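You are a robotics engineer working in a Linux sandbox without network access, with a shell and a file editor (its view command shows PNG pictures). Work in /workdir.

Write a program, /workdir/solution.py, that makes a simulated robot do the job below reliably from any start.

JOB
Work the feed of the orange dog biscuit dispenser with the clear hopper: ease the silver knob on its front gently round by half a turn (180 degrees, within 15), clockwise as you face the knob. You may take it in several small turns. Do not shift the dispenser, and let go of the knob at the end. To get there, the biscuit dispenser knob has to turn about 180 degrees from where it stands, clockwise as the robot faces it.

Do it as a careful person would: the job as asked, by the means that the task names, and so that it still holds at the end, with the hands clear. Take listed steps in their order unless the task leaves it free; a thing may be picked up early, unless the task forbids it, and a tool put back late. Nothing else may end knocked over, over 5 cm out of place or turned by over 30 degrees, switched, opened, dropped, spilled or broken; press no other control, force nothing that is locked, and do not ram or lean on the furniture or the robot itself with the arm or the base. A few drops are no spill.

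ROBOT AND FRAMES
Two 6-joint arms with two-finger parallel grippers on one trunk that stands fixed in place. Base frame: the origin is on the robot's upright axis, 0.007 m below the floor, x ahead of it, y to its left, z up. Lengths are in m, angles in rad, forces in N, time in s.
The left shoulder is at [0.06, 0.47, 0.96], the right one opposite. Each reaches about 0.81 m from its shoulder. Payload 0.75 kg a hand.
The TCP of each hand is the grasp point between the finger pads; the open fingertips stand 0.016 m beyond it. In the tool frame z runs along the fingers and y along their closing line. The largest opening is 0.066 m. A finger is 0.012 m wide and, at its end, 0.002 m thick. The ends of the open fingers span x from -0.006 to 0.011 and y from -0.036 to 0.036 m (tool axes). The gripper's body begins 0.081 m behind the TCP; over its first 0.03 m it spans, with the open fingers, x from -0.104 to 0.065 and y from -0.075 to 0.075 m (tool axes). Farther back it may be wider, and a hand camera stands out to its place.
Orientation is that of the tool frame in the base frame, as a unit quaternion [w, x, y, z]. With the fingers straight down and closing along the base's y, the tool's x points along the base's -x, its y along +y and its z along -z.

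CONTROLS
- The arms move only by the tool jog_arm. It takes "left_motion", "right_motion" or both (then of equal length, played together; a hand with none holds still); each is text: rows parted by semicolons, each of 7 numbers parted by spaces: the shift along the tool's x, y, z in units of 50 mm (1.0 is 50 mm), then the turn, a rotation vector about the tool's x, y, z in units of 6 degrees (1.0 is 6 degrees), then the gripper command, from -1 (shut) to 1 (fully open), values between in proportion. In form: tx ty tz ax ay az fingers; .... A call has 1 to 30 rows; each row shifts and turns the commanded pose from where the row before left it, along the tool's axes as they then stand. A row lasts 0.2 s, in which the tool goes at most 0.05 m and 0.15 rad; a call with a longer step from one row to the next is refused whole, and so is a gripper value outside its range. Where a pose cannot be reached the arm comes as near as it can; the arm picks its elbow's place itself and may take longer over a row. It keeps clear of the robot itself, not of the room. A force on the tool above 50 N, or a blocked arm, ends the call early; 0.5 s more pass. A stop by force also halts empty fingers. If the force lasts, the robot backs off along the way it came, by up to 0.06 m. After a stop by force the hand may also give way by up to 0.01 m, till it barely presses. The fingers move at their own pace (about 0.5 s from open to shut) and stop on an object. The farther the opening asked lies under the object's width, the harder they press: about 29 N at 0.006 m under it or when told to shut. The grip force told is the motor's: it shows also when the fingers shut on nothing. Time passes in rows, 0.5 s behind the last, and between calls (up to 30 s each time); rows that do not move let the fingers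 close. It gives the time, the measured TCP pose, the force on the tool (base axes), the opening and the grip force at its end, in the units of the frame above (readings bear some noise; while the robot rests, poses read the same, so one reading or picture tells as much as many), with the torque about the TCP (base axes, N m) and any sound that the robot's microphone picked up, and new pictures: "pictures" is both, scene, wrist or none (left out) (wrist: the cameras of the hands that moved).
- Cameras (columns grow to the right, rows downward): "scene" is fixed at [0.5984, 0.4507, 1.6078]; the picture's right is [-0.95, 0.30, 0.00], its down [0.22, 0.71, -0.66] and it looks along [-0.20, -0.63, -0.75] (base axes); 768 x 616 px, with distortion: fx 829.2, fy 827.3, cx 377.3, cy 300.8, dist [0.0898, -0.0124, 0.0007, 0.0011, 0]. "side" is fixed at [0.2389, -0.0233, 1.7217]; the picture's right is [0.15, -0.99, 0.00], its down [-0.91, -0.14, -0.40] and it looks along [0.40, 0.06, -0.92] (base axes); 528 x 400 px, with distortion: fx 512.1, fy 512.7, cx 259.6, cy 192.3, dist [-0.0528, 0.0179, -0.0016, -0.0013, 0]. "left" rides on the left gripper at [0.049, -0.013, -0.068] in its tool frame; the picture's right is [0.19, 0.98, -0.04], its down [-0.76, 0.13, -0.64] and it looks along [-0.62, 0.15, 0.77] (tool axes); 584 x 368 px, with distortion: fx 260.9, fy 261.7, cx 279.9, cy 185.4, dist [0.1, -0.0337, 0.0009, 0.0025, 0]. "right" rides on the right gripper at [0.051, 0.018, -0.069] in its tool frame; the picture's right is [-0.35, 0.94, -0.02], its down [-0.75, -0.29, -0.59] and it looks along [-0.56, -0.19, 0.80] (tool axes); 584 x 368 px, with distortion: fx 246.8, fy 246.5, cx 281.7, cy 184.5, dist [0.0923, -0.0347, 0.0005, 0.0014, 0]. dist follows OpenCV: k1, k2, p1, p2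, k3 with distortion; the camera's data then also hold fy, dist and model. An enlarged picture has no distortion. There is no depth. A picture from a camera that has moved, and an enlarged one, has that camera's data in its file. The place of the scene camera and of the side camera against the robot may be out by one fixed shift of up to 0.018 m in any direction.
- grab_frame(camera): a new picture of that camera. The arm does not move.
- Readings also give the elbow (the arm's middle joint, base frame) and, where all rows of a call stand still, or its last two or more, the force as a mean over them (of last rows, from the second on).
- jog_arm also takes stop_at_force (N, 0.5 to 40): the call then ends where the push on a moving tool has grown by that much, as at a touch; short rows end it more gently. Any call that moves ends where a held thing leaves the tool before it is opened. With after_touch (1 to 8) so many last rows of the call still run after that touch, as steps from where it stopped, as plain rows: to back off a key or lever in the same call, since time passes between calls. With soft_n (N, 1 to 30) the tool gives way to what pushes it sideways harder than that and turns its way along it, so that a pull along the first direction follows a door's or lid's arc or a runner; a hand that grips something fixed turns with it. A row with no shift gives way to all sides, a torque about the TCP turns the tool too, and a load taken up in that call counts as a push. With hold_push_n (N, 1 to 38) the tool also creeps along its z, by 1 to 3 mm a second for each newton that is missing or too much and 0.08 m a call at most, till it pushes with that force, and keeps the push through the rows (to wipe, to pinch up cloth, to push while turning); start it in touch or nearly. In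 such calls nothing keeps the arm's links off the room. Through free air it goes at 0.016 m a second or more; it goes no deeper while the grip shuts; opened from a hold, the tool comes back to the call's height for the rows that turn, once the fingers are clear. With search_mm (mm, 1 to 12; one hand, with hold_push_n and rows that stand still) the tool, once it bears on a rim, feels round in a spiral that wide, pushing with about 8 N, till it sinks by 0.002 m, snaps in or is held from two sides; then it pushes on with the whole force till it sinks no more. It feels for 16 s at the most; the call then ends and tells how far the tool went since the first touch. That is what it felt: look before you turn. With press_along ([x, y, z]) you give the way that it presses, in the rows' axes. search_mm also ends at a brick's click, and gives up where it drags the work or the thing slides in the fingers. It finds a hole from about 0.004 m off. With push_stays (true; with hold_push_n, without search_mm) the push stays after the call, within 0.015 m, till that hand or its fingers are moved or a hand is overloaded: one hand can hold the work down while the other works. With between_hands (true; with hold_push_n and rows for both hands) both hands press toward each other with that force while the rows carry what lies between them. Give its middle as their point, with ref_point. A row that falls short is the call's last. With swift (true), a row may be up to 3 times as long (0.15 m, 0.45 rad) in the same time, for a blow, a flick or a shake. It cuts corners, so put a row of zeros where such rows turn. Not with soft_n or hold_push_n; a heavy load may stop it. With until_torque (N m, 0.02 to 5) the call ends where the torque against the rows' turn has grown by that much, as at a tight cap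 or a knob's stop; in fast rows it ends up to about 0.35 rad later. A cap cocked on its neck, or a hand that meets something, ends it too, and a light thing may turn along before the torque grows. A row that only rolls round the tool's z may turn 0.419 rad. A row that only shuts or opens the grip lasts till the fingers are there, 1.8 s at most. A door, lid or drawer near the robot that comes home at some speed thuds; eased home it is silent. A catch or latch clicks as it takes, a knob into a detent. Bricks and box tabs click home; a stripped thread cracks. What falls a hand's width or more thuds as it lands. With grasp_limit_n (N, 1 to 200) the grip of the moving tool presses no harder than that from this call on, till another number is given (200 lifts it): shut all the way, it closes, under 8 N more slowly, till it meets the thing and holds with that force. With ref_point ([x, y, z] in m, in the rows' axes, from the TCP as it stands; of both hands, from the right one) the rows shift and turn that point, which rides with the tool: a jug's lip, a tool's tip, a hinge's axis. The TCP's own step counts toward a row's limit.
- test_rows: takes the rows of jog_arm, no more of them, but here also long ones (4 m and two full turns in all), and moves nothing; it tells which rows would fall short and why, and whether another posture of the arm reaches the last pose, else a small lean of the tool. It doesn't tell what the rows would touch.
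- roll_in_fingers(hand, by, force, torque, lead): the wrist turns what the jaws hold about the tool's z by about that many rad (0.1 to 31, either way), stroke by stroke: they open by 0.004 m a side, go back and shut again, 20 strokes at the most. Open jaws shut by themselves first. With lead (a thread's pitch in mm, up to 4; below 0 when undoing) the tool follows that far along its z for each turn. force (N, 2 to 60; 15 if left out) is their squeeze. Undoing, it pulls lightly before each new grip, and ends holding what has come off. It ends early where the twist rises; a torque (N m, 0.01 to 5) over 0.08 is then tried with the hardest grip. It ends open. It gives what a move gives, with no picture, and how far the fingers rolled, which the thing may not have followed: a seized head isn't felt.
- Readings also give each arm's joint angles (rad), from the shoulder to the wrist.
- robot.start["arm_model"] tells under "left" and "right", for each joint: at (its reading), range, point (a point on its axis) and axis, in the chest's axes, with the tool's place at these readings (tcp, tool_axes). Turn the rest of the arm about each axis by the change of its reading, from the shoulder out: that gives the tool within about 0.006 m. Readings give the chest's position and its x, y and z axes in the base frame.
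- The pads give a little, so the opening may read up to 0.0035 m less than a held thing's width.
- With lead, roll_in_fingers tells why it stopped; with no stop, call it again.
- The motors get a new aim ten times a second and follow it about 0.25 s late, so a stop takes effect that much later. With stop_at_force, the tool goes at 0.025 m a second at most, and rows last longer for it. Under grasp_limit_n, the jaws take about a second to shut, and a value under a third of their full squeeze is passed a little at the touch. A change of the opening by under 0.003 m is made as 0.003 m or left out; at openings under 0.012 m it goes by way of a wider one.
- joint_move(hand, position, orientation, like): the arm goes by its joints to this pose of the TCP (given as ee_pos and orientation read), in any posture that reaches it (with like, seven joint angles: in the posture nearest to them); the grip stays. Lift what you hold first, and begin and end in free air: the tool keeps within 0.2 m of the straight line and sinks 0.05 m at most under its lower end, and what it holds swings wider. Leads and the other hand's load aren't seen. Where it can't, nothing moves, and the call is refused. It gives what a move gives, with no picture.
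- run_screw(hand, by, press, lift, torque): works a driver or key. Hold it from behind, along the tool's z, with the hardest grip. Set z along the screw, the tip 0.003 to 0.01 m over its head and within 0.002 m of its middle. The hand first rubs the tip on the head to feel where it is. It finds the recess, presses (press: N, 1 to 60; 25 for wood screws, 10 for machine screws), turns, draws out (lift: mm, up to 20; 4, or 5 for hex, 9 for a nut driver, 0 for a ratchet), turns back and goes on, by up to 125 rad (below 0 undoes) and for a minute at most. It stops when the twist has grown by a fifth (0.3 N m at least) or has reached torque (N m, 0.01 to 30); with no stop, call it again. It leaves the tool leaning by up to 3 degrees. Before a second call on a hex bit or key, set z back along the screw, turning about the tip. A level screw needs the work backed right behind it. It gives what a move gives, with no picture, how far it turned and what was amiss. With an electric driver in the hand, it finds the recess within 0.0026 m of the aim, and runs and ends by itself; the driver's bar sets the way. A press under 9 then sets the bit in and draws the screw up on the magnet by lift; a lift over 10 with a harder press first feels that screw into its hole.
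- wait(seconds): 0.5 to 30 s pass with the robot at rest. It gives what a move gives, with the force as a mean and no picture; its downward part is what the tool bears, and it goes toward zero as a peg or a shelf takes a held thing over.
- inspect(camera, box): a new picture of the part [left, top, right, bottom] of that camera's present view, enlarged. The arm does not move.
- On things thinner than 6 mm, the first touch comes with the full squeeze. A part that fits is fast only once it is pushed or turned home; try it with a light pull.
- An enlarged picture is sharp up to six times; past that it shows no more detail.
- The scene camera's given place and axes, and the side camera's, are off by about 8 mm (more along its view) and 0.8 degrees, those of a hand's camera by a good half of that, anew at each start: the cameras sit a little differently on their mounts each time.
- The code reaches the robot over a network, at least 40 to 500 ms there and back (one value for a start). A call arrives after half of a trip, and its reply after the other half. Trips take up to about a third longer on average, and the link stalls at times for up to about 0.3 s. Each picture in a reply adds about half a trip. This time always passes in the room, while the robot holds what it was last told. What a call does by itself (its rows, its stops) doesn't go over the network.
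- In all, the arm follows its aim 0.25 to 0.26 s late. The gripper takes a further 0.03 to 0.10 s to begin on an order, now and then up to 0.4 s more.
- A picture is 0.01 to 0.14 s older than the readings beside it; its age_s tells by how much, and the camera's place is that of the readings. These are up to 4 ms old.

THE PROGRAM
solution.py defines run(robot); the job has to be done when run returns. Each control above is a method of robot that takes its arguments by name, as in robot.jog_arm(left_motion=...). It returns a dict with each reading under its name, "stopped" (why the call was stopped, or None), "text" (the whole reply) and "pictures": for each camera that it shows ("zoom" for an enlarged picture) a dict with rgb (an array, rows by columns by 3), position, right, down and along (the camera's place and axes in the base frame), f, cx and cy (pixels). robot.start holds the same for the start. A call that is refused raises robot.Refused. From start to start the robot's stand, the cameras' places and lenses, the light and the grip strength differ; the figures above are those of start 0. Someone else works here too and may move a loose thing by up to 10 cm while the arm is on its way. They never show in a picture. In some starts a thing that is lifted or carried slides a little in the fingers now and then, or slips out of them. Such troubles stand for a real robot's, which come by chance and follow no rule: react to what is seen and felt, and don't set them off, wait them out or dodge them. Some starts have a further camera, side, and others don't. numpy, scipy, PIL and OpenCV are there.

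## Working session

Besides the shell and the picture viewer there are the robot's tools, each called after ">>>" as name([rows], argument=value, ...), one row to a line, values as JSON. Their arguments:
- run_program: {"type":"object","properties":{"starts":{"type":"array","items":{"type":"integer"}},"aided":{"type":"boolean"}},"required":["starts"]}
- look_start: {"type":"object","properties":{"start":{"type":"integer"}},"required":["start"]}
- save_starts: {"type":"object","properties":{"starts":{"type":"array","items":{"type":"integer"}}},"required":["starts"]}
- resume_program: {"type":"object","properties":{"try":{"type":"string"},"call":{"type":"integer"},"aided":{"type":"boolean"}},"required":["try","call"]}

Start 0 reads:
t: 0.0
left_ee_pos: [0.3152, 0.1623, 1.0873]
left_orientation: [-0.004, 0.001, 1.0, 0.005]
left_ft_force: [-1.1, 0.6, -0.5]
left_ft_torque: [-0.06, -0.02, 0.03]
left_opening: 0.066
left_gripper_force: 0.0
left_joint angles: [0.878, 0.155, 0.0, 1.283, 0.002, 1.717, 0.876]
left_elbow: [0.127, 0.389, 1.2469]
right_ee_pos: [0.2737, -0.0954, 1.0867]
right_orientation: [-0.003, 0.0, 1.0, -0.005]
right_ft_force: [-0.6, -0.4, 0.5]
right_ft_torque: [-0.04, 0.06, 0.01]
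right_opening: 0.066
right_gripper_force: 0.0
right_joint angles: [1.051, 0.276, 0.0, 1.115, 0.002, 1.765, 1.051]
right_elbow: [0.1289, -0.35, 1.233]
chest position: [0.0001, 0.0, 0.9599]
chest axes: [[1.0, 0.0, 0.0], [0.0, 1.0, 0.0], [0.0, 0.0, 1.0]]
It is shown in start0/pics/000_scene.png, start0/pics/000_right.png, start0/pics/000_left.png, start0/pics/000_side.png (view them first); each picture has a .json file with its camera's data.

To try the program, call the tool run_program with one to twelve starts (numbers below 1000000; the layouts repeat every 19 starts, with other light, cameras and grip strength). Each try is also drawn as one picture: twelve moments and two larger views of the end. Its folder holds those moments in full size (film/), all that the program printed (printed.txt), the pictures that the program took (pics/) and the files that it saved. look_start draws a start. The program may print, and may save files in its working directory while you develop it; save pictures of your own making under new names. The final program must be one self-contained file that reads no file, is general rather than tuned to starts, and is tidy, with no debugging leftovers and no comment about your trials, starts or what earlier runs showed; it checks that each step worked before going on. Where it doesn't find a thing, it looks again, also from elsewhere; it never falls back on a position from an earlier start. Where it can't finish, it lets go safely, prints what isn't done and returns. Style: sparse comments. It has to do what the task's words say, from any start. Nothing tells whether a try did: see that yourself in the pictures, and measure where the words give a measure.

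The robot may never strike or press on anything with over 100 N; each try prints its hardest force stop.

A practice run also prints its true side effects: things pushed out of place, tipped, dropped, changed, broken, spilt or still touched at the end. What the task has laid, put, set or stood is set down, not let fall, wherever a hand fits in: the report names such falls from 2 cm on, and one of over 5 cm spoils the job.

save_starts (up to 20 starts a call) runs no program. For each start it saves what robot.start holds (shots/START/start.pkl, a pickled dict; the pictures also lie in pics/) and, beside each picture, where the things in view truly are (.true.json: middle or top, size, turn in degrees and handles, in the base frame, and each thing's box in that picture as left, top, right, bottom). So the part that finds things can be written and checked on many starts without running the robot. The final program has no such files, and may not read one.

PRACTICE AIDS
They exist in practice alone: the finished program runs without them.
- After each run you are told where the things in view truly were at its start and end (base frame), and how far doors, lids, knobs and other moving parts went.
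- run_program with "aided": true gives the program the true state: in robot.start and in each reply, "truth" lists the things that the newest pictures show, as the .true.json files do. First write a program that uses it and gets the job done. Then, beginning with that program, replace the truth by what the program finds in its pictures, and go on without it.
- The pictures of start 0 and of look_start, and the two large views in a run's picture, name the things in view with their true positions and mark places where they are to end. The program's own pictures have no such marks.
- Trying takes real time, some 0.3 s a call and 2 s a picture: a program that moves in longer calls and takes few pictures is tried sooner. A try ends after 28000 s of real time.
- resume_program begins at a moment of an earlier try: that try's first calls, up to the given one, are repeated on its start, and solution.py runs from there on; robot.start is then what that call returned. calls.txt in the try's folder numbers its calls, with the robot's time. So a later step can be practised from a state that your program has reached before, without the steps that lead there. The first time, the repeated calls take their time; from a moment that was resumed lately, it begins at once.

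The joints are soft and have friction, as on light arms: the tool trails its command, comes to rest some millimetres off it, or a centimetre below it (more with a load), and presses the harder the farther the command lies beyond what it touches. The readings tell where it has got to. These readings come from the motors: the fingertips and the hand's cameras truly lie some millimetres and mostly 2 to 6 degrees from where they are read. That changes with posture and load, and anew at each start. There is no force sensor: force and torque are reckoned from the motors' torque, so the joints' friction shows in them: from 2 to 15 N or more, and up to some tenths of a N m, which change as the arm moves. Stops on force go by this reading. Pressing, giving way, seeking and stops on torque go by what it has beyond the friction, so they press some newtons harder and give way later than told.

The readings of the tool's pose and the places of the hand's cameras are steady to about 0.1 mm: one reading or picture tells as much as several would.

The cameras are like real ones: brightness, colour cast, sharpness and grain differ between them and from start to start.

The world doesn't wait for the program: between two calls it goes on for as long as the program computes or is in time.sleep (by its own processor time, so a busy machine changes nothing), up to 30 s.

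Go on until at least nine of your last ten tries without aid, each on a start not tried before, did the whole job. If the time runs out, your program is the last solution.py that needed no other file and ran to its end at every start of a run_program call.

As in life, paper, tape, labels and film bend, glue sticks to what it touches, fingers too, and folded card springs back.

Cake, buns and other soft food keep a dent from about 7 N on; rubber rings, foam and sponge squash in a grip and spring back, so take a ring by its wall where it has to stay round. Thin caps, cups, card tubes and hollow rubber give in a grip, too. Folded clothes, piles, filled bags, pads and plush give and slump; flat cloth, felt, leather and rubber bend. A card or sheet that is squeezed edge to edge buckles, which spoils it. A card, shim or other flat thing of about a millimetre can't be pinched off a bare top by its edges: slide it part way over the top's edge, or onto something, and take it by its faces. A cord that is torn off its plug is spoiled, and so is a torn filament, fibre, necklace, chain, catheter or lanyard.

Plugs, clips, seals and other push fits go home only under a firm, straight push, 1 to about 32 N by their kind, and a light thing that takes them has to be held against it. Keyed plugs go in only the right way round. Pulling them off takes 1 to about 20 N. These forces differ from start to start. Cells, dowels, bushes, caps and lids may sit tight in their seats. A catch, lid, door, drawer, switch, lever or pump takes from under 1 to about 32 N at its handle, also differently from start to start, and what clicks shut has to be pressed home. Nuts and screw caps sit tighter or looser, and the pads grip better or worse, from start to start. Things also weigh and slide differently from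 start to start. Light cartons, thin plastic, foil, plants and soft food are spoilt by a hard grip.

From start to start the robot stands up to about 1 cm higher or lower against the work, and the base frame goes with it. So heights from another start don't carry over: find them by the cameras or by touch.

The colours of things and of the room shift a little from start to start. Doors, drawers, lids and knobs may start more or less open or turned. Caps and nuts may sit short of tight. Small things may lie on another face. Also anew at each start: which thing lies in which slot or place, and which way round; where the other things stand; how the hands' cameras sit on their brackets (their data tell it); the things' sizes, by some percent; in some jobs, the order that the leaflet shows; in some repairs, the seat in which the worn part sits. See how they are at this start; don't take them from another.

```bash
cd /workdir; ls -laR . | head -50; cat start0/pics/*.json
```

```text
.:
total 16
drwxr-xr-x  4 agent agent 4096 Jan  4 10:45 .
drwxr-xr-x 22 root  root  4096 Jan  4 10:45 ..
drwxr-xr-x  2 agent agent 4096 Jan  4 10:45 pics
drwxr-xr-x  3 agent agent 4096 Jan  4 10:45 start0

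./pics:
total 8
drwxr-xr-x 2 agent agent 4096 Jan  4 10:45 .
drwxr-xr-x 4 agent agent 4096 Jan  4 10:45 ..

./start0:
total 12
drwxr-xr-x 3 agent agent 4096 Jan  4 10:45 .
drwxr-xr-x 4 agent agent 4096 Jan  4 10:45 ..
drwxr-xr-x 2 agent agent 4096 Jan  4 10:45 pics

./start0/pics:
total 1576
drwxr-xr-x 2 agent agent   4096 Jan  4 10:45 .
drwxr-xr-x 3 agent agent   4096 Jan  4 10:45 ..
-rw-r--r-- 1 agent agent    273 Jan  1  1970 000_left.json
-rw-r--r-- 1 agent agent 304100 Jan  1  1970 000_left.png
-rw-r--r-- 1 agent agent    277 Jan  1  1970 000_right.json
-rw-r--r-- 1 agent agent 312604 Jan  1  1970 000_right.png
-rw-r--r-- 1 agent agent    275 Jan  1  1970 000_scene.json
-rw-r--r-- 1 agent agent 598839 Jan  1  1970 000_scene.png
-rw-r--r-- 1 agent agent    278 Jan  1  1970 000_side.json
-rw-r--r-- 1 agent agent 363595 Jan  1  1970 000_side.png
{"position": [0.2662, 0.1488, 1.1558], "right": [-0.1915, 0.9804, 0.0477], "down": [0.7639, 0.1183, 0.6344], "along": [0.6162, 0.1579, -0.7716], "f": 260.9, "cx": 279.9, "cy": 185.4, "fy": 261.7, "dist": [0.1, -0.0337, 0.0009, 0.0025, 0], "model": "radial", "age_s": 0.053}{"position": [0.2242, -0.0764, 1.1551], "right": [0.347, 0.9378, 0.0086], "down": [0.7546, -0.2846, 0.5912], "along": [0.5569, -0.1986, -0.8065], "f": 246.8, "cx": 281.7, "cy": 184.5, "fy": 246.5, "dist": [0.0923, -0.0347, 0.0005, 0.0014, 0], "model": "radial", "age_s": 0.038}{"position": [0.5984, 0.4507, 1.6078], "right": [-0.9549, 0.2969, 0.0], "down": [0.2218, 0.7133, -0.6649], "along": [-0.1974, -0.6349, -0.747], "f": 829.2, "cx": 377.3, "cy": 300.8, "fy": 827.3, "dist": [0.0898, -0.0124, 0.0007, 0.0011, 0], "model": "radial", "age_s": 0.098}{"position": [0.2389, -0.0233, 1.7217], "right": [0.1508, -0.9886, 0.0], "down": [-0.906, -0.1382, -0.4001], "along":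 [0.3955, 0.0603, -0.9165], "f": 512.1, "cx": 259.6, "cy": 192.3, "fy": 512.7, "dist": [-0.0528, 0.0179, -0.0016, -0.0013, 0], "model": "radial", "age_s": 0.113}
```

View /workdir/start0/pics/000_scene.png

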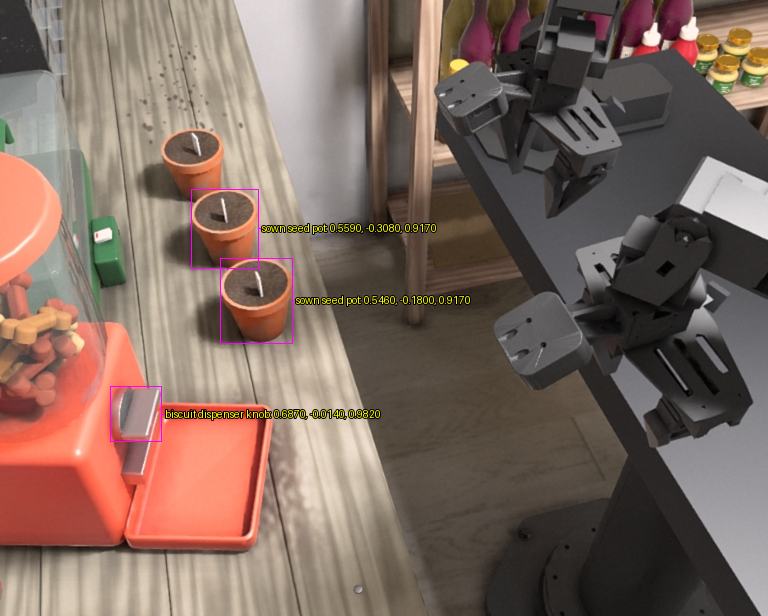

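View /workdir/start0/pics/000_right.png

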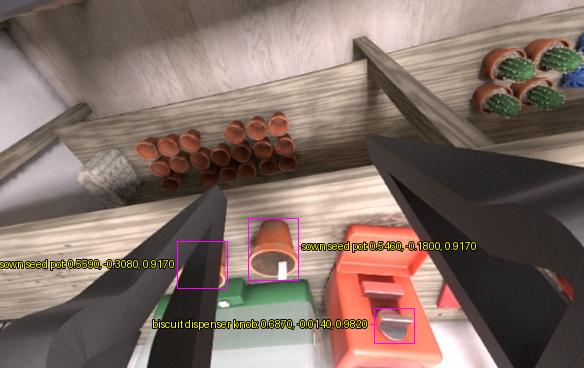

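View /workdir/start0/pics/000_left.png

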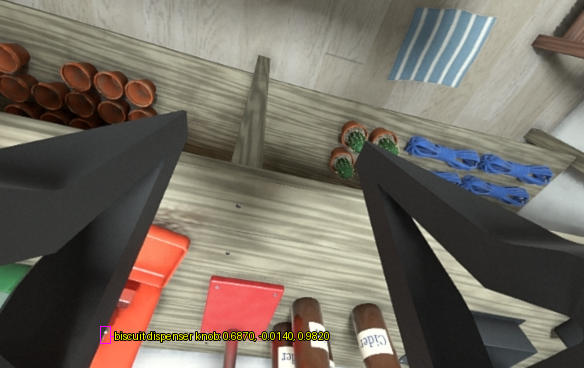

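View /workdir/start0/pics/000_side.png

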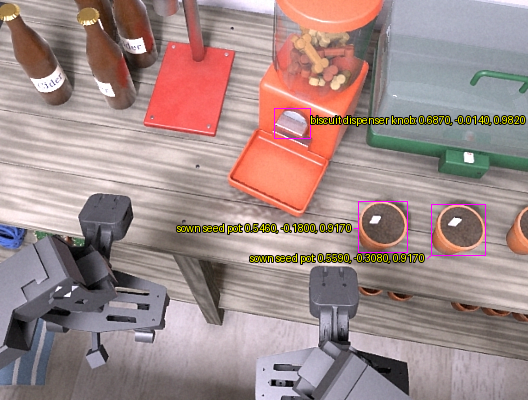

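>>> save_starts(starts=[0,1,2,3,4,5,6,7,8,9,10,11,12,13,14,15,16,17,18,19])

```text
shots/0: start.pkl, pics/000_scene.true.json, pics/000_right.true.json, pics/000_left.true.json, pics/000_side.true.json
shots/1: start.pkl, pics/000_scene.true.json, pics/000_right.true.json, pics/000_left.true.json, pics/000_side.true.json
shots/2: start.pkl, pics/000_scene.true.json, pics/000_right.true.json, pics/000_left.true.json, pics/000_side.true.json
shots/3: start.pkl, pics/000_scene.true.json, pics/000_right.true.json, pics/000_left.true.json, pics/000_side.true.json
shots/4: start.pkl, pics/000_scene.true.json, pics/000_right.true.json, pics/000_left.true.json, pics/000_side.true.json
shots/5: start.pkl, pics/000_scene.true.json, pics/000_right.true.json, pics/000_left.true.json, pics/000_side.true.json
shots/6: start.pkl, pics/000_scene.true.json, pics/000_right.true.json, pics/000_left.true.json, pics/000_side.true.json
shots/7: start.pkl, pics/000_scene.true.json, pics/000_right.true.json, pics/000_left.true.json, pics/000_side.true.json
shots/8: start.pkl, pics/000_scene.true.json, pics/000_right.true.json, pics/000_left.true.json, pics/000_side.true.json
shots/9: start.pkl, pics/000_scene.true.json, pics/000_right.true.json, pics/000_left.true.json, pics/000_side.true.json
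shots/10: start.pkl, pics/000_scene.true.json, pics/000_right.true.json, pics/000_left.true.json, pics/000_side.true.json
shots/11: start.pkl, pics/000_scene.true.json, pics/000_right.true.json, pics/000_left.true.json, pics/000_side.true.json
shots/12: start.pkl, pics/000_scene.true.json, pics/000_right.true.json, pics/000_left.true.json, pics/000_side.true.json
shots/13: start.pkl, pics/000_scene.true.json, pics/000_right.true.json, pics/000_left.true.json, pics/000_side.true.json
shots/14: start.pkl, pics/000_scene.true.json, pics/000_right.true.json, pics/000_left.true.json, pics/000_side.true.json
shots/15: start.pkl, pics/000_scene.true.json, pics/000_right.true.json, pics/000_left.true.json, pics/000_side.true.json
shots/16: start.pkl, pics/000_scene.true.json, pics/000_right.true.json, pics/000_left.true.json, pics/000_side.true.json
shots/17: start.pkl, pics/000_scene.true.json, pics/000_right.true.json, pics/000_left.true.json, pics/000_side.true.json
shots/18: start.pkl, pics/000_scene.true.json, pics/000_right.true.json, pics/000_left.true.json, pics/000_side.true.json
shots/19: start.pkl, pics/000_scene.true.json, pics/000_right.true.json, pics/000_left.true.json, pics/000_side.true.json
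```

```bash
cd /workdir; ls -R shots/0; cat shots/0/pics/*.true.json; python3 -c "
import pickle,numpy as np,pprint
s=pickle.load(open('shots/0/start.pkl','rb'))
for k,v in s.items():
    if k=='pictures':
        for c,p in v.items(): print(c,{a:(b.shape if a=='rgb' else b) for a,b in p.items()})
    else: pprint.pprint((k,v),width=200)
"; nproc; free -g; python3 -c "import cv2,scipy,numpy;print(cv2.__version__,scipy.__version__,numpy.__version__)"; pip list 2>/dev/null
```

```text
shots/0:
pics
start.pkl

shots/0/pics:
000_left.json
000_left.png
000_left.true.json
000_right.json
000_right.png
000_right.true.json
000_scene.json
000_scene.png
000_scene.true.json
000_side.json
000_side.png
000_side.true.json
{"time_s": 0.0, "things": [{"name": "biscuit dispenser knob", "centre": [0.687, -0.014, 0.982], "handles": [[0.677, -0.011, 0.982]], "moves": "turns", "axis": [0.95, -0.32, 0.0], "pivot": [0.694, -0.016, 0.982], "now": 0.0, "shut_open": [0.0, 360.0], "box": [100, 326, 110, 343]}, {"name": "sown seed pot", "centre": [0.546, -0.18, 0.917], "size": [0.078, 0.078, 0.1], "yaw": 96.0, "tilt": 0, "foot_top_z": [0.867, 0.967]}, {"name": "sown seed pot", "centre": [0.559, -0.308, 0.917], "size": [0.078, 0.078, 0.1], "yaw": 88.0, "tilt": 0, "foot_top_z": [0.867, 0.967]}]}{"time_s": 0.0, "things": [{"name": "biscuit dispenser knob", "centre": [0.687, -0.014, 0.982], "handles": [[0.677, -0.011, 0.982]], "moves": "turns", "axis": [0.95, -0.32, 0.0], "pivot": [0.694, -0.016, 0.982], "now": 0.0, "shut_open": [0.0, 360.0], "box": [374, 308, 414, 343]}, {"name": "sown seed pot", "centre": [0.546, -0.18, 0.917], "size": [0.078, 0.078, 0.1], "yaw": 96.0, "tilt": 0, "foot_top_z": [0.867, 0.967], "box": [248, 218, 298, 280]}, {"name": "sown seed pot", "centre": [0.559, -0.308, 0.917], "size":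 [0.078, 0.078, 0.1], "yaw": 88.0, "tilt": 0, "foot_top_z": [0.867, 0.967], "box": [177, 241, 227, 288]}]}{"time_s": 0.0, "things": [{"name": "biscuit dispenser knob", "centre": [0.687, -0.014, 0.982], "handles": [[0.677, -0.011, 0.982]], "moves": "turns", "axis": [0.95, -0.32, 0.0], "pivot": [0.694, -0.016, 0.982], "now": 0.0, "shut_open": [0.0, 360.0], "box": [110, 386, 161, 441]}, {"name": "sown seed pot", "centre": [0.546, -0.18, 0.917], "size": [0.078, 0.078, 0.1], "yaw": 96.0, "tilt": 0, "foot_top_z": [0.867, 0.967], "box": [220, 258, 292, 343]}, {"name": "sown seed pot", "centre": [0.559, -0.308, 0.917], "size": [0.078, 0.078, 0.1], "yaw": 88.0, "tilt": 0, "foot_top_z": [0.867, 0.967], "box": [191, 189, 258, 268]}]}{"time_s": 0.0, "things": [{"name": "biscuit dispenser knob", "centre": [0.687, -0.014, 0.982], "handles": [[0.677, -0.011, 0.982]], "moves": "turns", "axis": [0.95, -0.32, 0.0], "pivot": [0.694, -0.016, 0.982], "now": 0.0, "shut_open": [0.0, 360.0], "box": [274, 108, 310, 138]}, {"name": "sown seed pot", "centre": [0.546, -0.18, 0.917], "size": [0.078, 0.078, 0.1], "yaw": 96.0, "tilt": 0, "foot_top_z": [0.867, 0.967], "box": [358, 201, 407, 252]}, {"name": "sown seed pot", "centre": [0.559, -0.308, 0.917], "size": [0.078, 0.078, 0.1], "yaw": 88.0, "tilt": 0, "foot_top_z": [0.867, 0.967], "box": [431, 204, 485, 255]}]}('stopped', None)
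('text',
 't: 0.0\n'
 'left_ee_pos: [0.3152, 0.1623, 1.0873]\n'
 'left_orientation: [-0.004, 0.001, 1.0, 0.005]\n'
 'left_ft_force: [-1.1, 0.6, -0.5]\n'
 'left_ft_torque: [-0.06, -0.02, 0.03]\n'
 'left_opening: 0.066\n'
 'left_gripper_force: 0.0\n'
 'left_joint angles: [0.878, 0.155, 0.0, 1.283, 0.002, 1.717, 0.876]\n'
 'left_elbow: [0.127, 0.389, 1.2469]\n'
 'right_ee_pos: [0.2737, -0.0954, 1.0867]\n'
 'right_orientation: [-0.003, 0.0, 1.0, -0.005]\n'
 'right_ft_force: [-0.6, -0.4, 0.5]\n'
 'right_ft_torque: [-0.04, 0.06, 0.01]\n'
 'right_opening: 0.066\n'
 'right_gripper_force: 0.0\n'
 'right_joint angles: [1.051, 0.276, 0.0, 1.115, 0.002, 1.765, 1.051]\n'
 'right_elbow: [0.1289, -0.35, 1.233]\n'
 'chest position: [0.0001, 0.0, 0.9599]\n'
 'chest axes: [[1.0, 0.0, 0.0], [0.0, 1.0, 0.0], [0.0, 0.0, 1.0]]')
('t', 0.0)
('left_ee_pos', [0.3152, 0.1623, 1.0873])
('left_orientation', [-0.004, 0.001, 1.0, 0.005])
('left_ft_force', [-1.1, 0.6, -0.5])
('left_ft_torque', [-0.06, -0.02, 0.03])
('left_opening', 0.066)
('left_gripper_force', 0.0)
('left_joint angles', [0.878, 0.155, 0.0, 1.283, 0.002, 1.717, 0.876])
('left_elbow', [0.127, 0.389, 1.2469])
('right_ee_pos', [0.2737, -0.0954, 1.0867])
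('right_orientation', [-0.003, 0.0, 1.0, -0.005])
('right_ft_force', [-0.6, -0.4, 0.5])
('right_ft_torque', [-0.04, 0.06, 0.01])
('right_opening', 0.066)
('right_gripper_force', 0.0)
('right_joint angles', [1.051, 0.276, 0.0, 1.115, 0.002, 1.765, 1.051])
('right_elbow', [0.1289, -0.35, 1.233])
('chest position', [0.0001, 0.0, 0.9599])
('chest axes', [[1.0, 0.0, 0.0], [0.0, 1.0, 0.0], [0.0, 0.0, 1.0]])
scene {'position': array([0.5984, 0.4507, 1.6078]), 'right': array([-0.9549,  0.2969,  0.    ]), 'down': array([ 0.2218,  0.7133, -0.6649]), 'along': array([-0.1974, -0.6349, -0.747 ]), 'f': 829.2, 'cx': 377.3, 'cy': 300.8, 'fy': 827.3, 'dist': array([ 0.0898, -0.0124,  0.0007,  0.0011,  0.    ]), 'model': 'radial', 'age_s': 0.098, 'rgb': (616, 768, 3)}
right {'position': array([ 0.2242, -0.0764,  1.1551]), 'right': array([0.347 , 0.9378, 0.0086]), 'down': array([ 0.7546, -0.2846,  0.5912]), 'along': array([ 0.5569, -0.1986, -0.8065]), 'f': 246.8, 'cx': 281.7, 'cy': 184.5, 'fy': 246.5, 'dist': array([ 0.0923, -0.0347,  0.0005,  0.0014,  0.    ]), 'model': 'radial', 'age_s': 0.038, 'rgb': (368, 584, 3)}
left {'position': array([0.2662, 0.1488, 1.1558]), 'right': array([-0.1915,  0.9804,  0.0477]), 'down': array([0.7639, 0.1183, 0.6344]), 'along': array([ 0.6162,  0.1579, -0.7716]), 'f': 260.9, 'cx': 279.9, 'cy': 185.4, 'fy': 261.7, 'dist': array([ 0.1   , -0.0337,  0.0009,  0.0025,  0.    ]), 'model': 'radial', 'age_s': 0.053, 'rgb': (368, 584, 3)}
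side {'position': array([ 0.2389, -0.0233,  1.7217]), 'right': array([ 0.1508, -0.9886,  0.    ]), 'down': array([-0.906 , -0.1382, -0.4001]), 'along': array([ 0.3955,  0.0603, -0.9165]), 'f': 512.1, 'cx': 259.6, 'cy': 192.3, 'fy': 512.7, 'dist': array([-0.0528,  0.0179, -0.0016, -0.0013,  0.    ]), 'model': 'radial', 'age_s': 0.113, 'rgb': (400, 528, 3)}
('arm_model',
 {'left': {'at': [0.87825, 0.15516, 0.0, 1.28282, 0.00105, 1.71723, 0.87668],
           'axis': [[0.0, 0.0, -1.0], [0.7696, 0.6385, 0.0], [0.0, 0.0, 0.0], [0.7696, 0.6385, 0.0], [-0.6329, 0.7628, -0.1325], [0.7697, 0.6384, -0.0011], [0.0095, -0.0098, 0.9999]],
           'point': [[0.06, 0.47, -0.0481], [0.06, 0.47, 0.0], [0.06, 0.47, 0.0], [0.1272, 0.3891, 0.2872], [0.2537, 0.2365, 0.3137], [0.317, 0.1602, 0.3269], [0.316, 0.1612, 0.2222]],
           'range': [[-3.05433, 3.05433], [-1.81514, 1.22173], [0.0, 0.0], [0.03491, 3.10669], [-3.05433, 3.05433], [-1.8326, 2.19911], [-3.05433, 3.05433]],
           'slides': [False, False, False, False, False, False, False],
           'tcp': [0.3152, 0.1622, 0.1272],
           'tool_axes': [[-1.0, 0.0009, 0.0087], [0.001, 1.0, 0.0098], [-0.0087, 0.0098, -0.9999]]},
  'right': {'at': [1.05156, 0.27506, 0.0, 1.11527, 0.00244, 1.76418, 1.05104],
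            'axis': [[0.0, 0.0, 1.0], [-0.8682, 0.4963, 0.0], [0.0, 0.0, 0.0], [-0.8682, 0.4963, 0.0], [0.4882, 0.8541, 0.1795], [-0.8684, 0.4959, 0.0024], [-0.0085, -0.01, -0.9999]],
            'point': [[0.06, -0.47, -0.048], [0.06, -0.47, 0.0], [0.06, -0.47, 0.0], [0.1289, -0.3495, 0.2725], [0.2265, -0.1787, 0.3084], [0.2753, -0.0933, 0.3264], [0.2745, -0.0943, 0.2217]],
            'range': [[-3.05433, 3.05433], [-1.81514, 1.22173], [0.0, 0.0], [0.03491, 3.10669], [-3.05433, 3.05433], [-1.8326, 2.19911], [-3.05433, 3.05433]],
            'slides': [False, False, False, False, False, False, False],
            'tcp': [0.2737, -0.0953, 0.1267],
            'tool_axes': [[-1.0, -0.0001, 0.0077], [-0.0002, 1.0, -0.01], [-0.0077, -0.01, -0.9999]]}})
2
               total        used        free      shared  buff/cache   available
Mem:               3           0           3           0           0           3
Swap:              0           0           0
4.12.0 1.16.1 2.3.5
```

```bash
cd /workdir; mkdir -p v; python3 -c "
import pickle,numpy as np,json,cv2,glob
from PIL import Image
for cam in ['scene','side','right','left']:
    ims=[]
    for i in range(20):
        s=pickle.load(open(f'shots/{i}/start.pkl','rb'))
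        p=s['pictures'].get(cam)
        im=cv2.resize(p['rgb'],(400,320),interpolation=cv2.INTER_AREA) if p else np.zeros((320,400,3),np.uint8)
        cv2.putText(im,str(i),(5,25),0,1,(255,255,0),2)
        ims.append(im)
        if cam=='scene':
            t=[x for f in glob.glob(f'shots/{i}/pics/*.true.json') for x in (lambda d: d if isinstance(d,list) else d.get('things',d))(json.load(open(f)))]
            print(i,list(s['pictures']),p['rgb'].shape,np.round(p['position'],2),np.round(p['along'],2),p['f'],s['left_ee_pos'],s['right_ee_pos'])
    Image.fromarray(np.vstack([np.hstack(ims[r*5:r*5+5]) for r in range(4)])).save(f'v/all_{cam}.png')
"
```

```text
0 ['scene', 'right', 'left', 'side'] (616, 768, 3) [0.6  0.45 1.61] [-0.2  -0.63 -0.75] 829.2 [0.3152, 0.1623, 1.0873] [0.2737, -0.0954, 1.0867]
1 ['scene', 'right', 'left', 'side'] (616, 768, 3) [ 0.74 -0.52  1.53] [-0.36  0.66 -0.66] 845.9 [0.2725, 0.1006, 1.0816] [0.3031, -0.184, 1.0828]
2 ['scene', 'right', 'left', 'side'] (616, 768, 3) [0.52 0.35 1.59] [-0.14 -0.64 -0.75] 812.8 [0.2829, 0.0666, 1.1076] [0.2976, -0.1923, 1.122]
3 ['scene', 'right', 'left', 'side'] (616, 768, 3) [0.65 0.45 1.49] [-0.34 -0.72 -0.6 ] 845.9 [0.2714, 0.1035, 1.0827] [0.3028, -0.1852, 1.0834]
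4 ['scene', 'right', 'left', 'side'] (616, 768, 3) [0.62 0.48 1.59] [-0.27 -0.61 -0.75] 829.2 [0.3446, 0.2378, 1.0735] [0.2752, -0.0938, 1.0721]
5 ['scene', 'right', 'left', 'side'] (616, 768, 3) [0.22 0.42 1.55] [ 0.12 -0.71 -0.7 ] 829.2 [0.2686, 0.1097, 1.0735] [0.3175, -0.1569, 1.0728]
6 ['scene', 'right', 'left', 'side'] (616, 768, 3) [ 0.78 -0.27  1.6 ] [-0.49  0.36 -0.79] 821.0 [0.2781, 0.084, 1.0713] [0.2616, -0.1256, 1.0726]
7 ['scene', 'right', 'left', 'side'] (616, 768, 3) [0.61 0.31 1.6 ] [-0.41 -0.45 -0.79] 821.0 [0.3121, 0.1683, 1.0711] [0.2622, -0.1246, 1.1002]
8 ['scene', 'right', 'left', 'side'] (616, 768, 3) [ 0.63 -0.3   1.59] [-0.3   0.57 -0.77] 854.3 [0.3099, 0.1725, 1.0805] [0.288, -0.036, 1.0795]
9 ['scene', 'right', 'left', 'side'] (616, 768, 3) [0.58 0.57 1.46] [-0.17 -0.84 -0.51] 829.2 [0.2672, 0.1138, 1.0789] [0.264, -0.1199, 1.108]
10 ['scene', 'right', 'left', 'side'] (616, 768, 3) [ 0.74 -0.32  1.58] [-0.46  0.47 -0.76] 837.5 [0.2695, 0.1084, 1.0882] [0.2764, -0.0879, 1.0877]
11 ['scene', 'right', 'left', 'side'] (616, 768, 3) [ 0.66 -0.61  1.46] [-0.3   0.78 -0.55] 837.5 [0.276, 0.0898, 1.1065] [0.2927, -0.1997, 1.1068]
12 ['scene', 'right', 'left', 'side'] (616, 768, 3) [ 0.59 -0.43  1.6 ] [-0.24  0.59 -0.77] 854.3 [0.2693, 0.1087, 1.0811] [0.3035, -0.1835, 1.0816]
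13 ['scene', 'right', 'left', 'side'] (616, 768, 3) [ 0.69 -0.43  1.48] [-0.42  0.67 -0.61] 829.2 [0.3091, 0.174, 1.0896] [0.2699, -0.1072, 1.0894]
14 ['scene', 'right', 'left', 'side'] (616, 768, 3) [ 0.66 -0.39  1.58] [-0.28  0.64 -0.72] 821.0 [0.2995, 0.1903, 1.1064] [0.2757, -0.0909, 1.0767]
15 ['scene', 'right', 'left', 'side'] (616, 768, 3) [0.6  0.44 1.49] [-0.29 -0.74 -0.6 ] 854.3 [0.2723, 0.1008, 1.1161] [0.2966, -0.1934, 1.0876]
16 ['scene', 'right', 'left', 'side'] (616, 768, 3) [ 0.7  -0.36  1.61] [-0.32  0.55 -0.77] 837.5 [0.3089, 0.1741, 1.0821] [0.2772, -0.0846, 1.0811]
17 ['scene', 'right', 'left', 'side'] (616, 768, 3) [0.61 0.33 1.62] [-0.26 -0.55 -0.8 ] 821.0 [0.2742, 0.0962, 1.1005] [0.3093, -0.174, 1.0746]
18 ['scene', 'right', 'left', 'side'] (616, 768, 3) [0.62 0.57 1.52] [-0.2  -0.75 -0.63] 845.9 [0.3054, 0.1806, 1.0796] [0.2791, -0.0784, 1.0778]
19 ['scene', 'right', 'left', 'side'] (616, 768, 3) [0.66 0.46 1.57] [-0.29 -0.66 -0.69] 821.0 [0.3163, 0.16, 1.0872] [0.266, -0.1153, 1.1227]
```

View /workdir/v/all_scene.png

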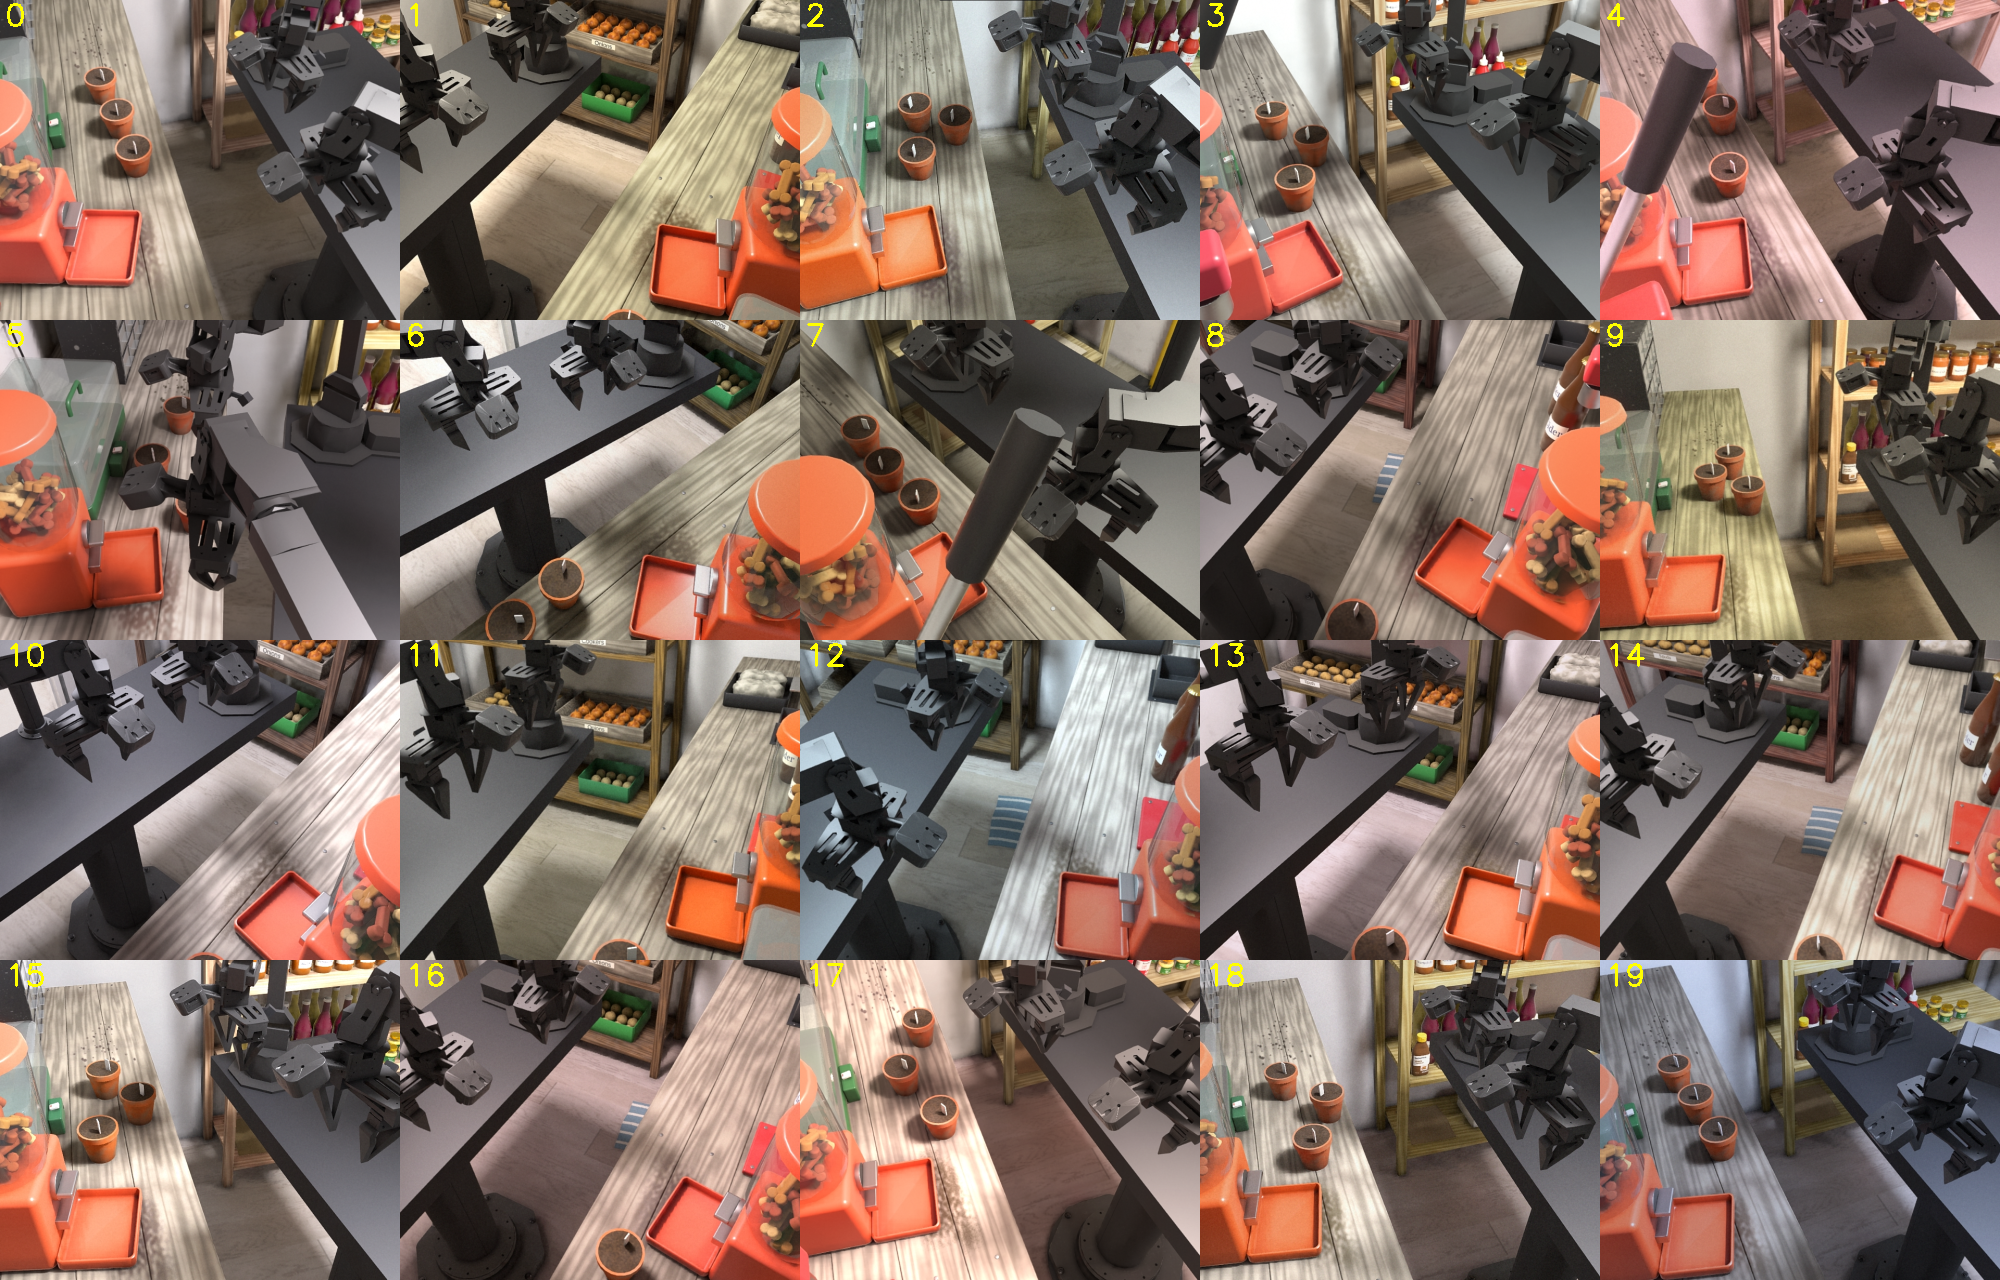

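View /workdir/v/all_side.png

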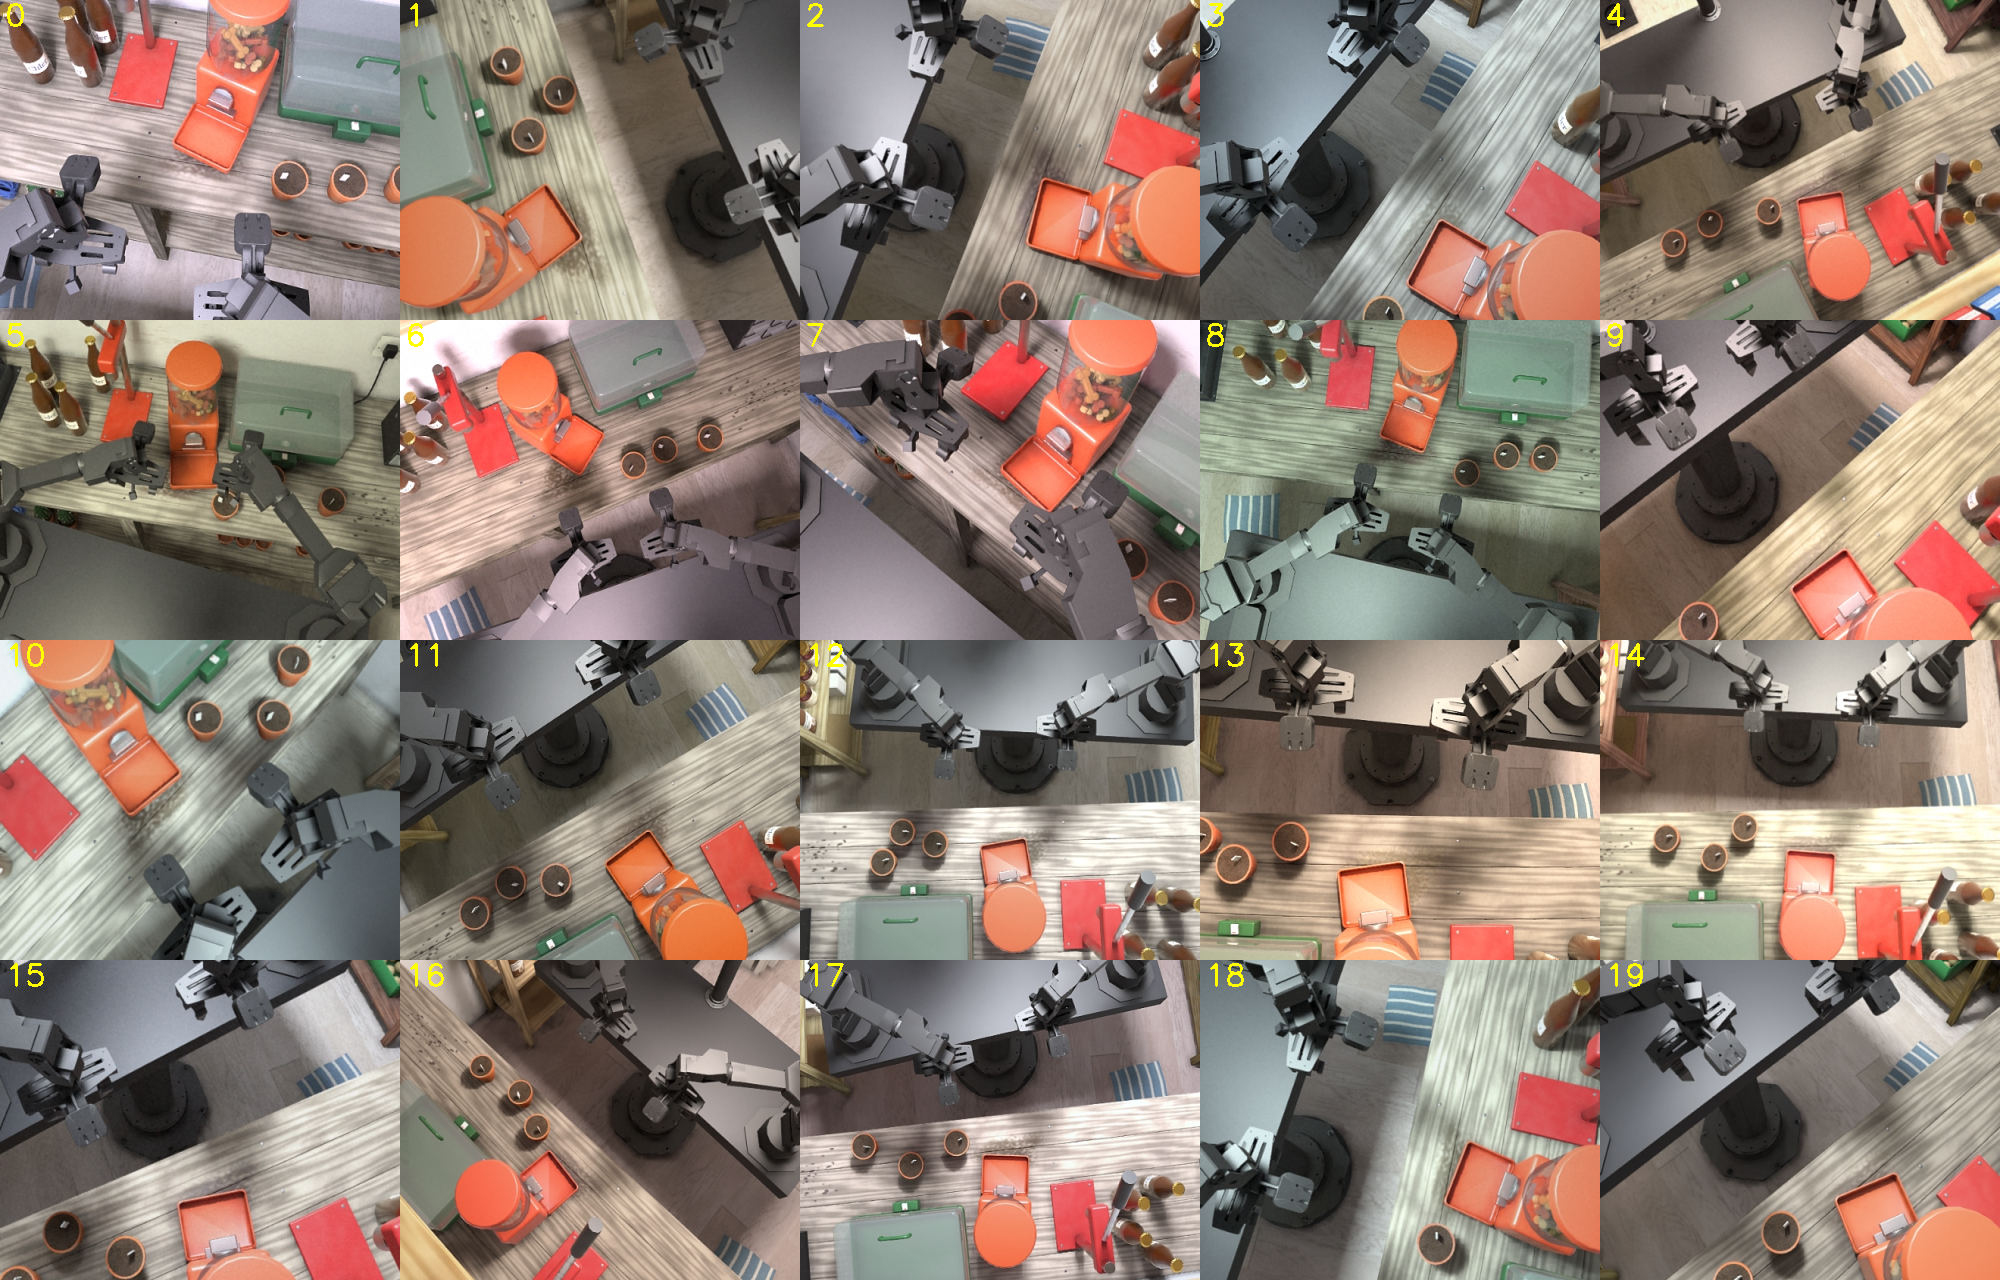

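```bash
cd /workdir; python3 -c "
import json,numpy as np
for i in range(20):
    d=json.load(open(f'shots/{i}/pics/000_scene.true.json'))
    for t in d['things']:
        if 'knob' in t['name']: print(i,t['centre'],t['handles'],t['axis'],t['pivot'],t['now'],t.get('box'), round(np.degrees(np.arctan2(t['axis'][1],t['axis'][0]))))
    print('     ',[(t['name'],t['centre']) for t in d['things'] if 'knob' not in t['name']])
"
```

```text
0 [0.687, -0.014, 0.982] [[0.677, -0.011, 0.982]] [0.95, -0.32, 0.0] [0.694, -0.016, 0.982] 0.0 [110, 386, 161, 441] -19
      [('sown seed pot', [0.546, -0.18, 0.917]), ('sown seed pot', [0.559, -0.308, 0.917])]
1 [0.722, -0.021, 0.976] [[0.712, -0.024, 0.976]] [0.96, 0.28, 0.0] [0.729, -0.019, 0.976] 0.0 [606, 420, 655, 484] 16
      [('sown seed pot', [0.546, -0.298, 0.911]), ('sown seed pot', [0.643, -0.225, 0.911])]
2 [0.637, -0.082, 0.971] [[0.627, -0.083, 0.971]] [1.0, 0.05, 0.0] [0.645, -0.082, 0.971] -0.0 [118, 395, 165, 455] 3
      [('sown seed pot', [0.456, -0.36, 0.906]), ('sown seed pot', [0.55, -0.272, 0.906]), ('sown seed pot', [0.541, -0.421, 0.906]), ('biscuit dispenser', [0.658, -0.081, 1.034]), ('bottle capper bell', [0.723, 0.135, 1.134])]
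3 [0.648, -0.059, 0.977] [[0.638, -0.06, 0.977]] [0.99, 0.12, 0.0] [0.655, -0.058, 0.977] -0.0 [84, 417, 143, 480] 7
      [('sown seed pot', [0.486, -0.346, 0.912]), ('sown seed pot', [0.553, -0.22, 0.912]), ('sown seed pot', [0.543, -0.486, 0.912]), ('bottle capper bell', [0.702, 0.169, 1.139]), ('heated propagator switch', [0.664, -0.362, 0.911]), ('biscuit dispenser', [0.669, -0.056, 1.039])]
4 [0.637, 0.061, 0.967] [[0.627, 0.064, 0.967]] [0.96, -0.26, 0.0] [0.644, 0.059, 0.967] 0.0 [133, 417, 179, 478] -15
      [('sown seed pot', [0.512, -0.076, 0.902]), ('sown seed pot', [0.47, -0.255, 0.902]), ('bottle capper bell', [0.689, 0.276, 1.13]), ('cider bottle', [0.648, 0.404, 0.967]), ('sown seed pot', [0.475, -0.38, 0.902]), ('bottle capper lever', [0.641, 0.274, 1.361]), ('biscuit dispenser', [0.657, 0.056, 1.03]), ('cider bottle', [0.655, 0.497, 0.967])]
5 [0.494, 0.016, 0.967] [[0.484, 0.013, 0.967]] [0.96, 0.29, 0.0] [0.501, 0.019, 0.967] -0.0 [156, 383, 202, 441] 17
      [('sown seed pot', [0.344, -0.12, 0.902]), ('sown seed pot', [0.462, -0.238, 0.902]), ('biscuit dispenser', [0.514, 0.023, 1.03]), ('heated propagator switch', [0.551, -0.266, 0.901]), ('bottle capper bell', [0.537, 0.266, 1.13]), ('sown seed pot', [0.442, -0.426, 0.902]), ('heated propagator lid', [0.684, -0.25, 0.989]), ('bottle capper lever', [0.489, 0.26, 1.361]), ('cider bottle', [0.489, 0.416, 0.967]), ('heated propagator', [0.67, -0.251, 0.877])]
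6 [0.646, 0.044, 0.966] [[0.638, 0.037, 0.966]] [0.76, 0.65, 0.0] [0.652, 0.049, 0.966] 0.0 [562, 470, 611, 537] 41
      [('sown seed pot', [0.486, -0.131, 0.901]), ('sown seed pot', [0.5, -0.236, 0.901]), ('sown seed pot', [0.49, -0.382, 0.901]), ('biscuit dispenser', [0.662, 0.058, 1.029]), ('bottle capper bell', [0.681, 0.277, 1.129])]
7 [0.521, 0.006, 0.966] [[0.51, 0.007, 0.966]] [0.99, -0.12, 0.0] [0.528, 0.005, 0.966] -0.0 [172, 441, 237, 511] -7
      [('sown seed pot', [0.406, -0.124, 0.901]), ('sown seed pot', [0.411, -0.236, 0.901]), ('bottle capper bell', [0.597, 0.228, 1.128]), ('biscuit dispenser', [0.542, 0.003, 1.028]), ('sown seed pot', [0.395, -0.35, 0.901]), ('cider bottle', [0.602, 0.366, 0.966]), ('bottle capper lever', [0.549, 0.229, 1.36]), ('heated propagator switch', [0.538, -0.301, 0.9]), ('cider bottle', [0.572, 0.469, 0.966])]
8 [0.645, 0.099, 0.974] [[0.635, 0.1, 0.974]] [0.99, -0.15, 0.0] [0.653, 0.098, 0.974] 0.0 [541, 406, 606, 474] -9
      [('sown seed pot', [0.491, -0.095, 0.909]), ('sown seed pot', [0.564, -0.205, 0.909]), ('bottle capper bell', [0.681, 0.318, 1.137]), ('biscuit dispenser', [0.666, 0.096, 1.037]), ('sown seed pot', [0.58, -0.318, 0.909])]
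9 [0.71, -0.044, 0.973] [[0.699, -0.042, 0.973]] [0.99, -0.1, 0.0] [0.717, -0.044, 0.973] -0.0 [79, 405, 131, 461] -6
      [('sown seed pot', [0.537, -0.288, 0.908])]
10 [0.645, 0.001, 0.982] [[0.634, 0.002, 0.982]] [1.0, -0.04, 0.0] [0.652, 0.001, 0.982] -0.0 [580, 483, 652, 553] -2
      [('sown seed pot', [0.479, -0.293, 0.917]), ('sown seed pot', [0.579, -0.176, 0.917]), ('bottle capper bell', [0.682, 0.234, 1.145])]
11 [0.685, -0.056, 0.967] [[0.675, -0.057, 0.967]] [1.0, 0.04, 0.0] [0.693, -0.056, 0.967] -0.0 [636, 407, 686, 469] 2
      [('sown seed pot', [0.488, -0.354, 0.902]), ('sown seed pot', [0.544, -0.254, 0.902]), ('sown seed pot', [0.499, -0.471, 0.902])]
12 [0.646, -0.018, 0.976] [[0.636, -0.021, 0.976]] [0.98, 0.22, 0.0] [0.653, -0.017, 0.976] -0.0 [610, 447, 660, 510] 13
      [('sown seed pot', [0.561, -0.248, 0.911]), ('sown seed pot', [0.533, -0.353, 0.911]), ('sown seed pot', [0.623, -0.405, 0.911]), ('heated propagator switch', [0.7, -0.31, 0.909])]
13 [0.624, 0.03, 0.984] [[0.613, 0.028, 0.984]] [0.97, 0.23, 0.0] [0.631, 0.032, 0.984] -0.0 [602, 422, 657, 489] 13
      [('sown seed pot', [0.491, -0.165, 0.919]), ('sown seed pot', [0.548, -0.279, 0.919]), ('sown seed pot', [0.501, -0.371, 0.919]), ('biscuit dispenser', [0.644, 0.035, 1.047])]
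14 [0.727, 0.075, 0.972] [[0.716, 0.075, 0.972]] [1.0, -0.03, 0.0] [0.734, 0.075, 0.972] -0.0 [655, 419, 710, 484] -2
      [('sown seed pot', [0.566, -0.123, 0.907]), ('sown seed pot', [0.653, -0.207, 0.907])]
15 [0.628, -0.085, 0.981] [[0.618, -0.081, 0.981]] [0.95, -0.32, 0.0] [0.635, -0.087, 0.981] 0.0 [96, 401, 152, 463] -19
      [('sown seed pot', [0.448, -0.349, 0.916]), ('sown seed pot', [0.549, -0.259, 0.916]), ('sown seed pot', [0.498, -0.472, 0.916]), ('biscuit dispenser', [0.648, -0.091, 1.044]), ('heated propagator switch', [0.619, -0.391, 0.915])]
16 [0.727, 0.037, 0.977] [[0.717, 0.038, 0.977]] [1.0, -0.09, 0.0] [0.734, 0.036, 0.977] -0.0 [602, 446, 664, 516] -5
      [('sown seed pot', [0.563, -0.211, 0.912]), ('sown seed pot', [0.599, -0.092, 0.912])]
17 [0.667, -0.099, 0.968] [[0.657, -0.096, 0.968]] [0.97, -0.25, 0.0] [0.674, -0.101, 0.968] 0.0 [104, 385, 150, 445] -14
      [('sown seed pot', [0.496, -0.213, 0.903]), ('sown seed pot', [0.53, -0.364, 0.903]), ('sown seed pot', [0.443, -0.498, 0.903]), ('biscuit dispenser', [0.687, -0.104, 1.031]), ('heated propagator switch', [0.643, -0.412, 0.902])]
18 [0.72, 0.045, 0.973] [[0.709, 0.047, 0.973]] [0.99, -0.14, 0.0] [0.727, 0.044, 0.973] -0.0 [71, 402, 121, 460] -8
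      [('sown seed pot', [0.553, -0.237, 0.908]), ('sown seed pot', [0.604, -0.095, 0.908])]
19 [0.687, -0.014, 0.982] [[0.677, -0.011, 0.982]] [0.95, -0.32, 0.0] [0.694, -0.017, 0.982] 0.0 [91, 437, 144, 497] -19
      [('sown seed pot', [0.546, -0.181, 0.917]), ('sown seed pot', [0.559, -0.308, 0.917])]
```

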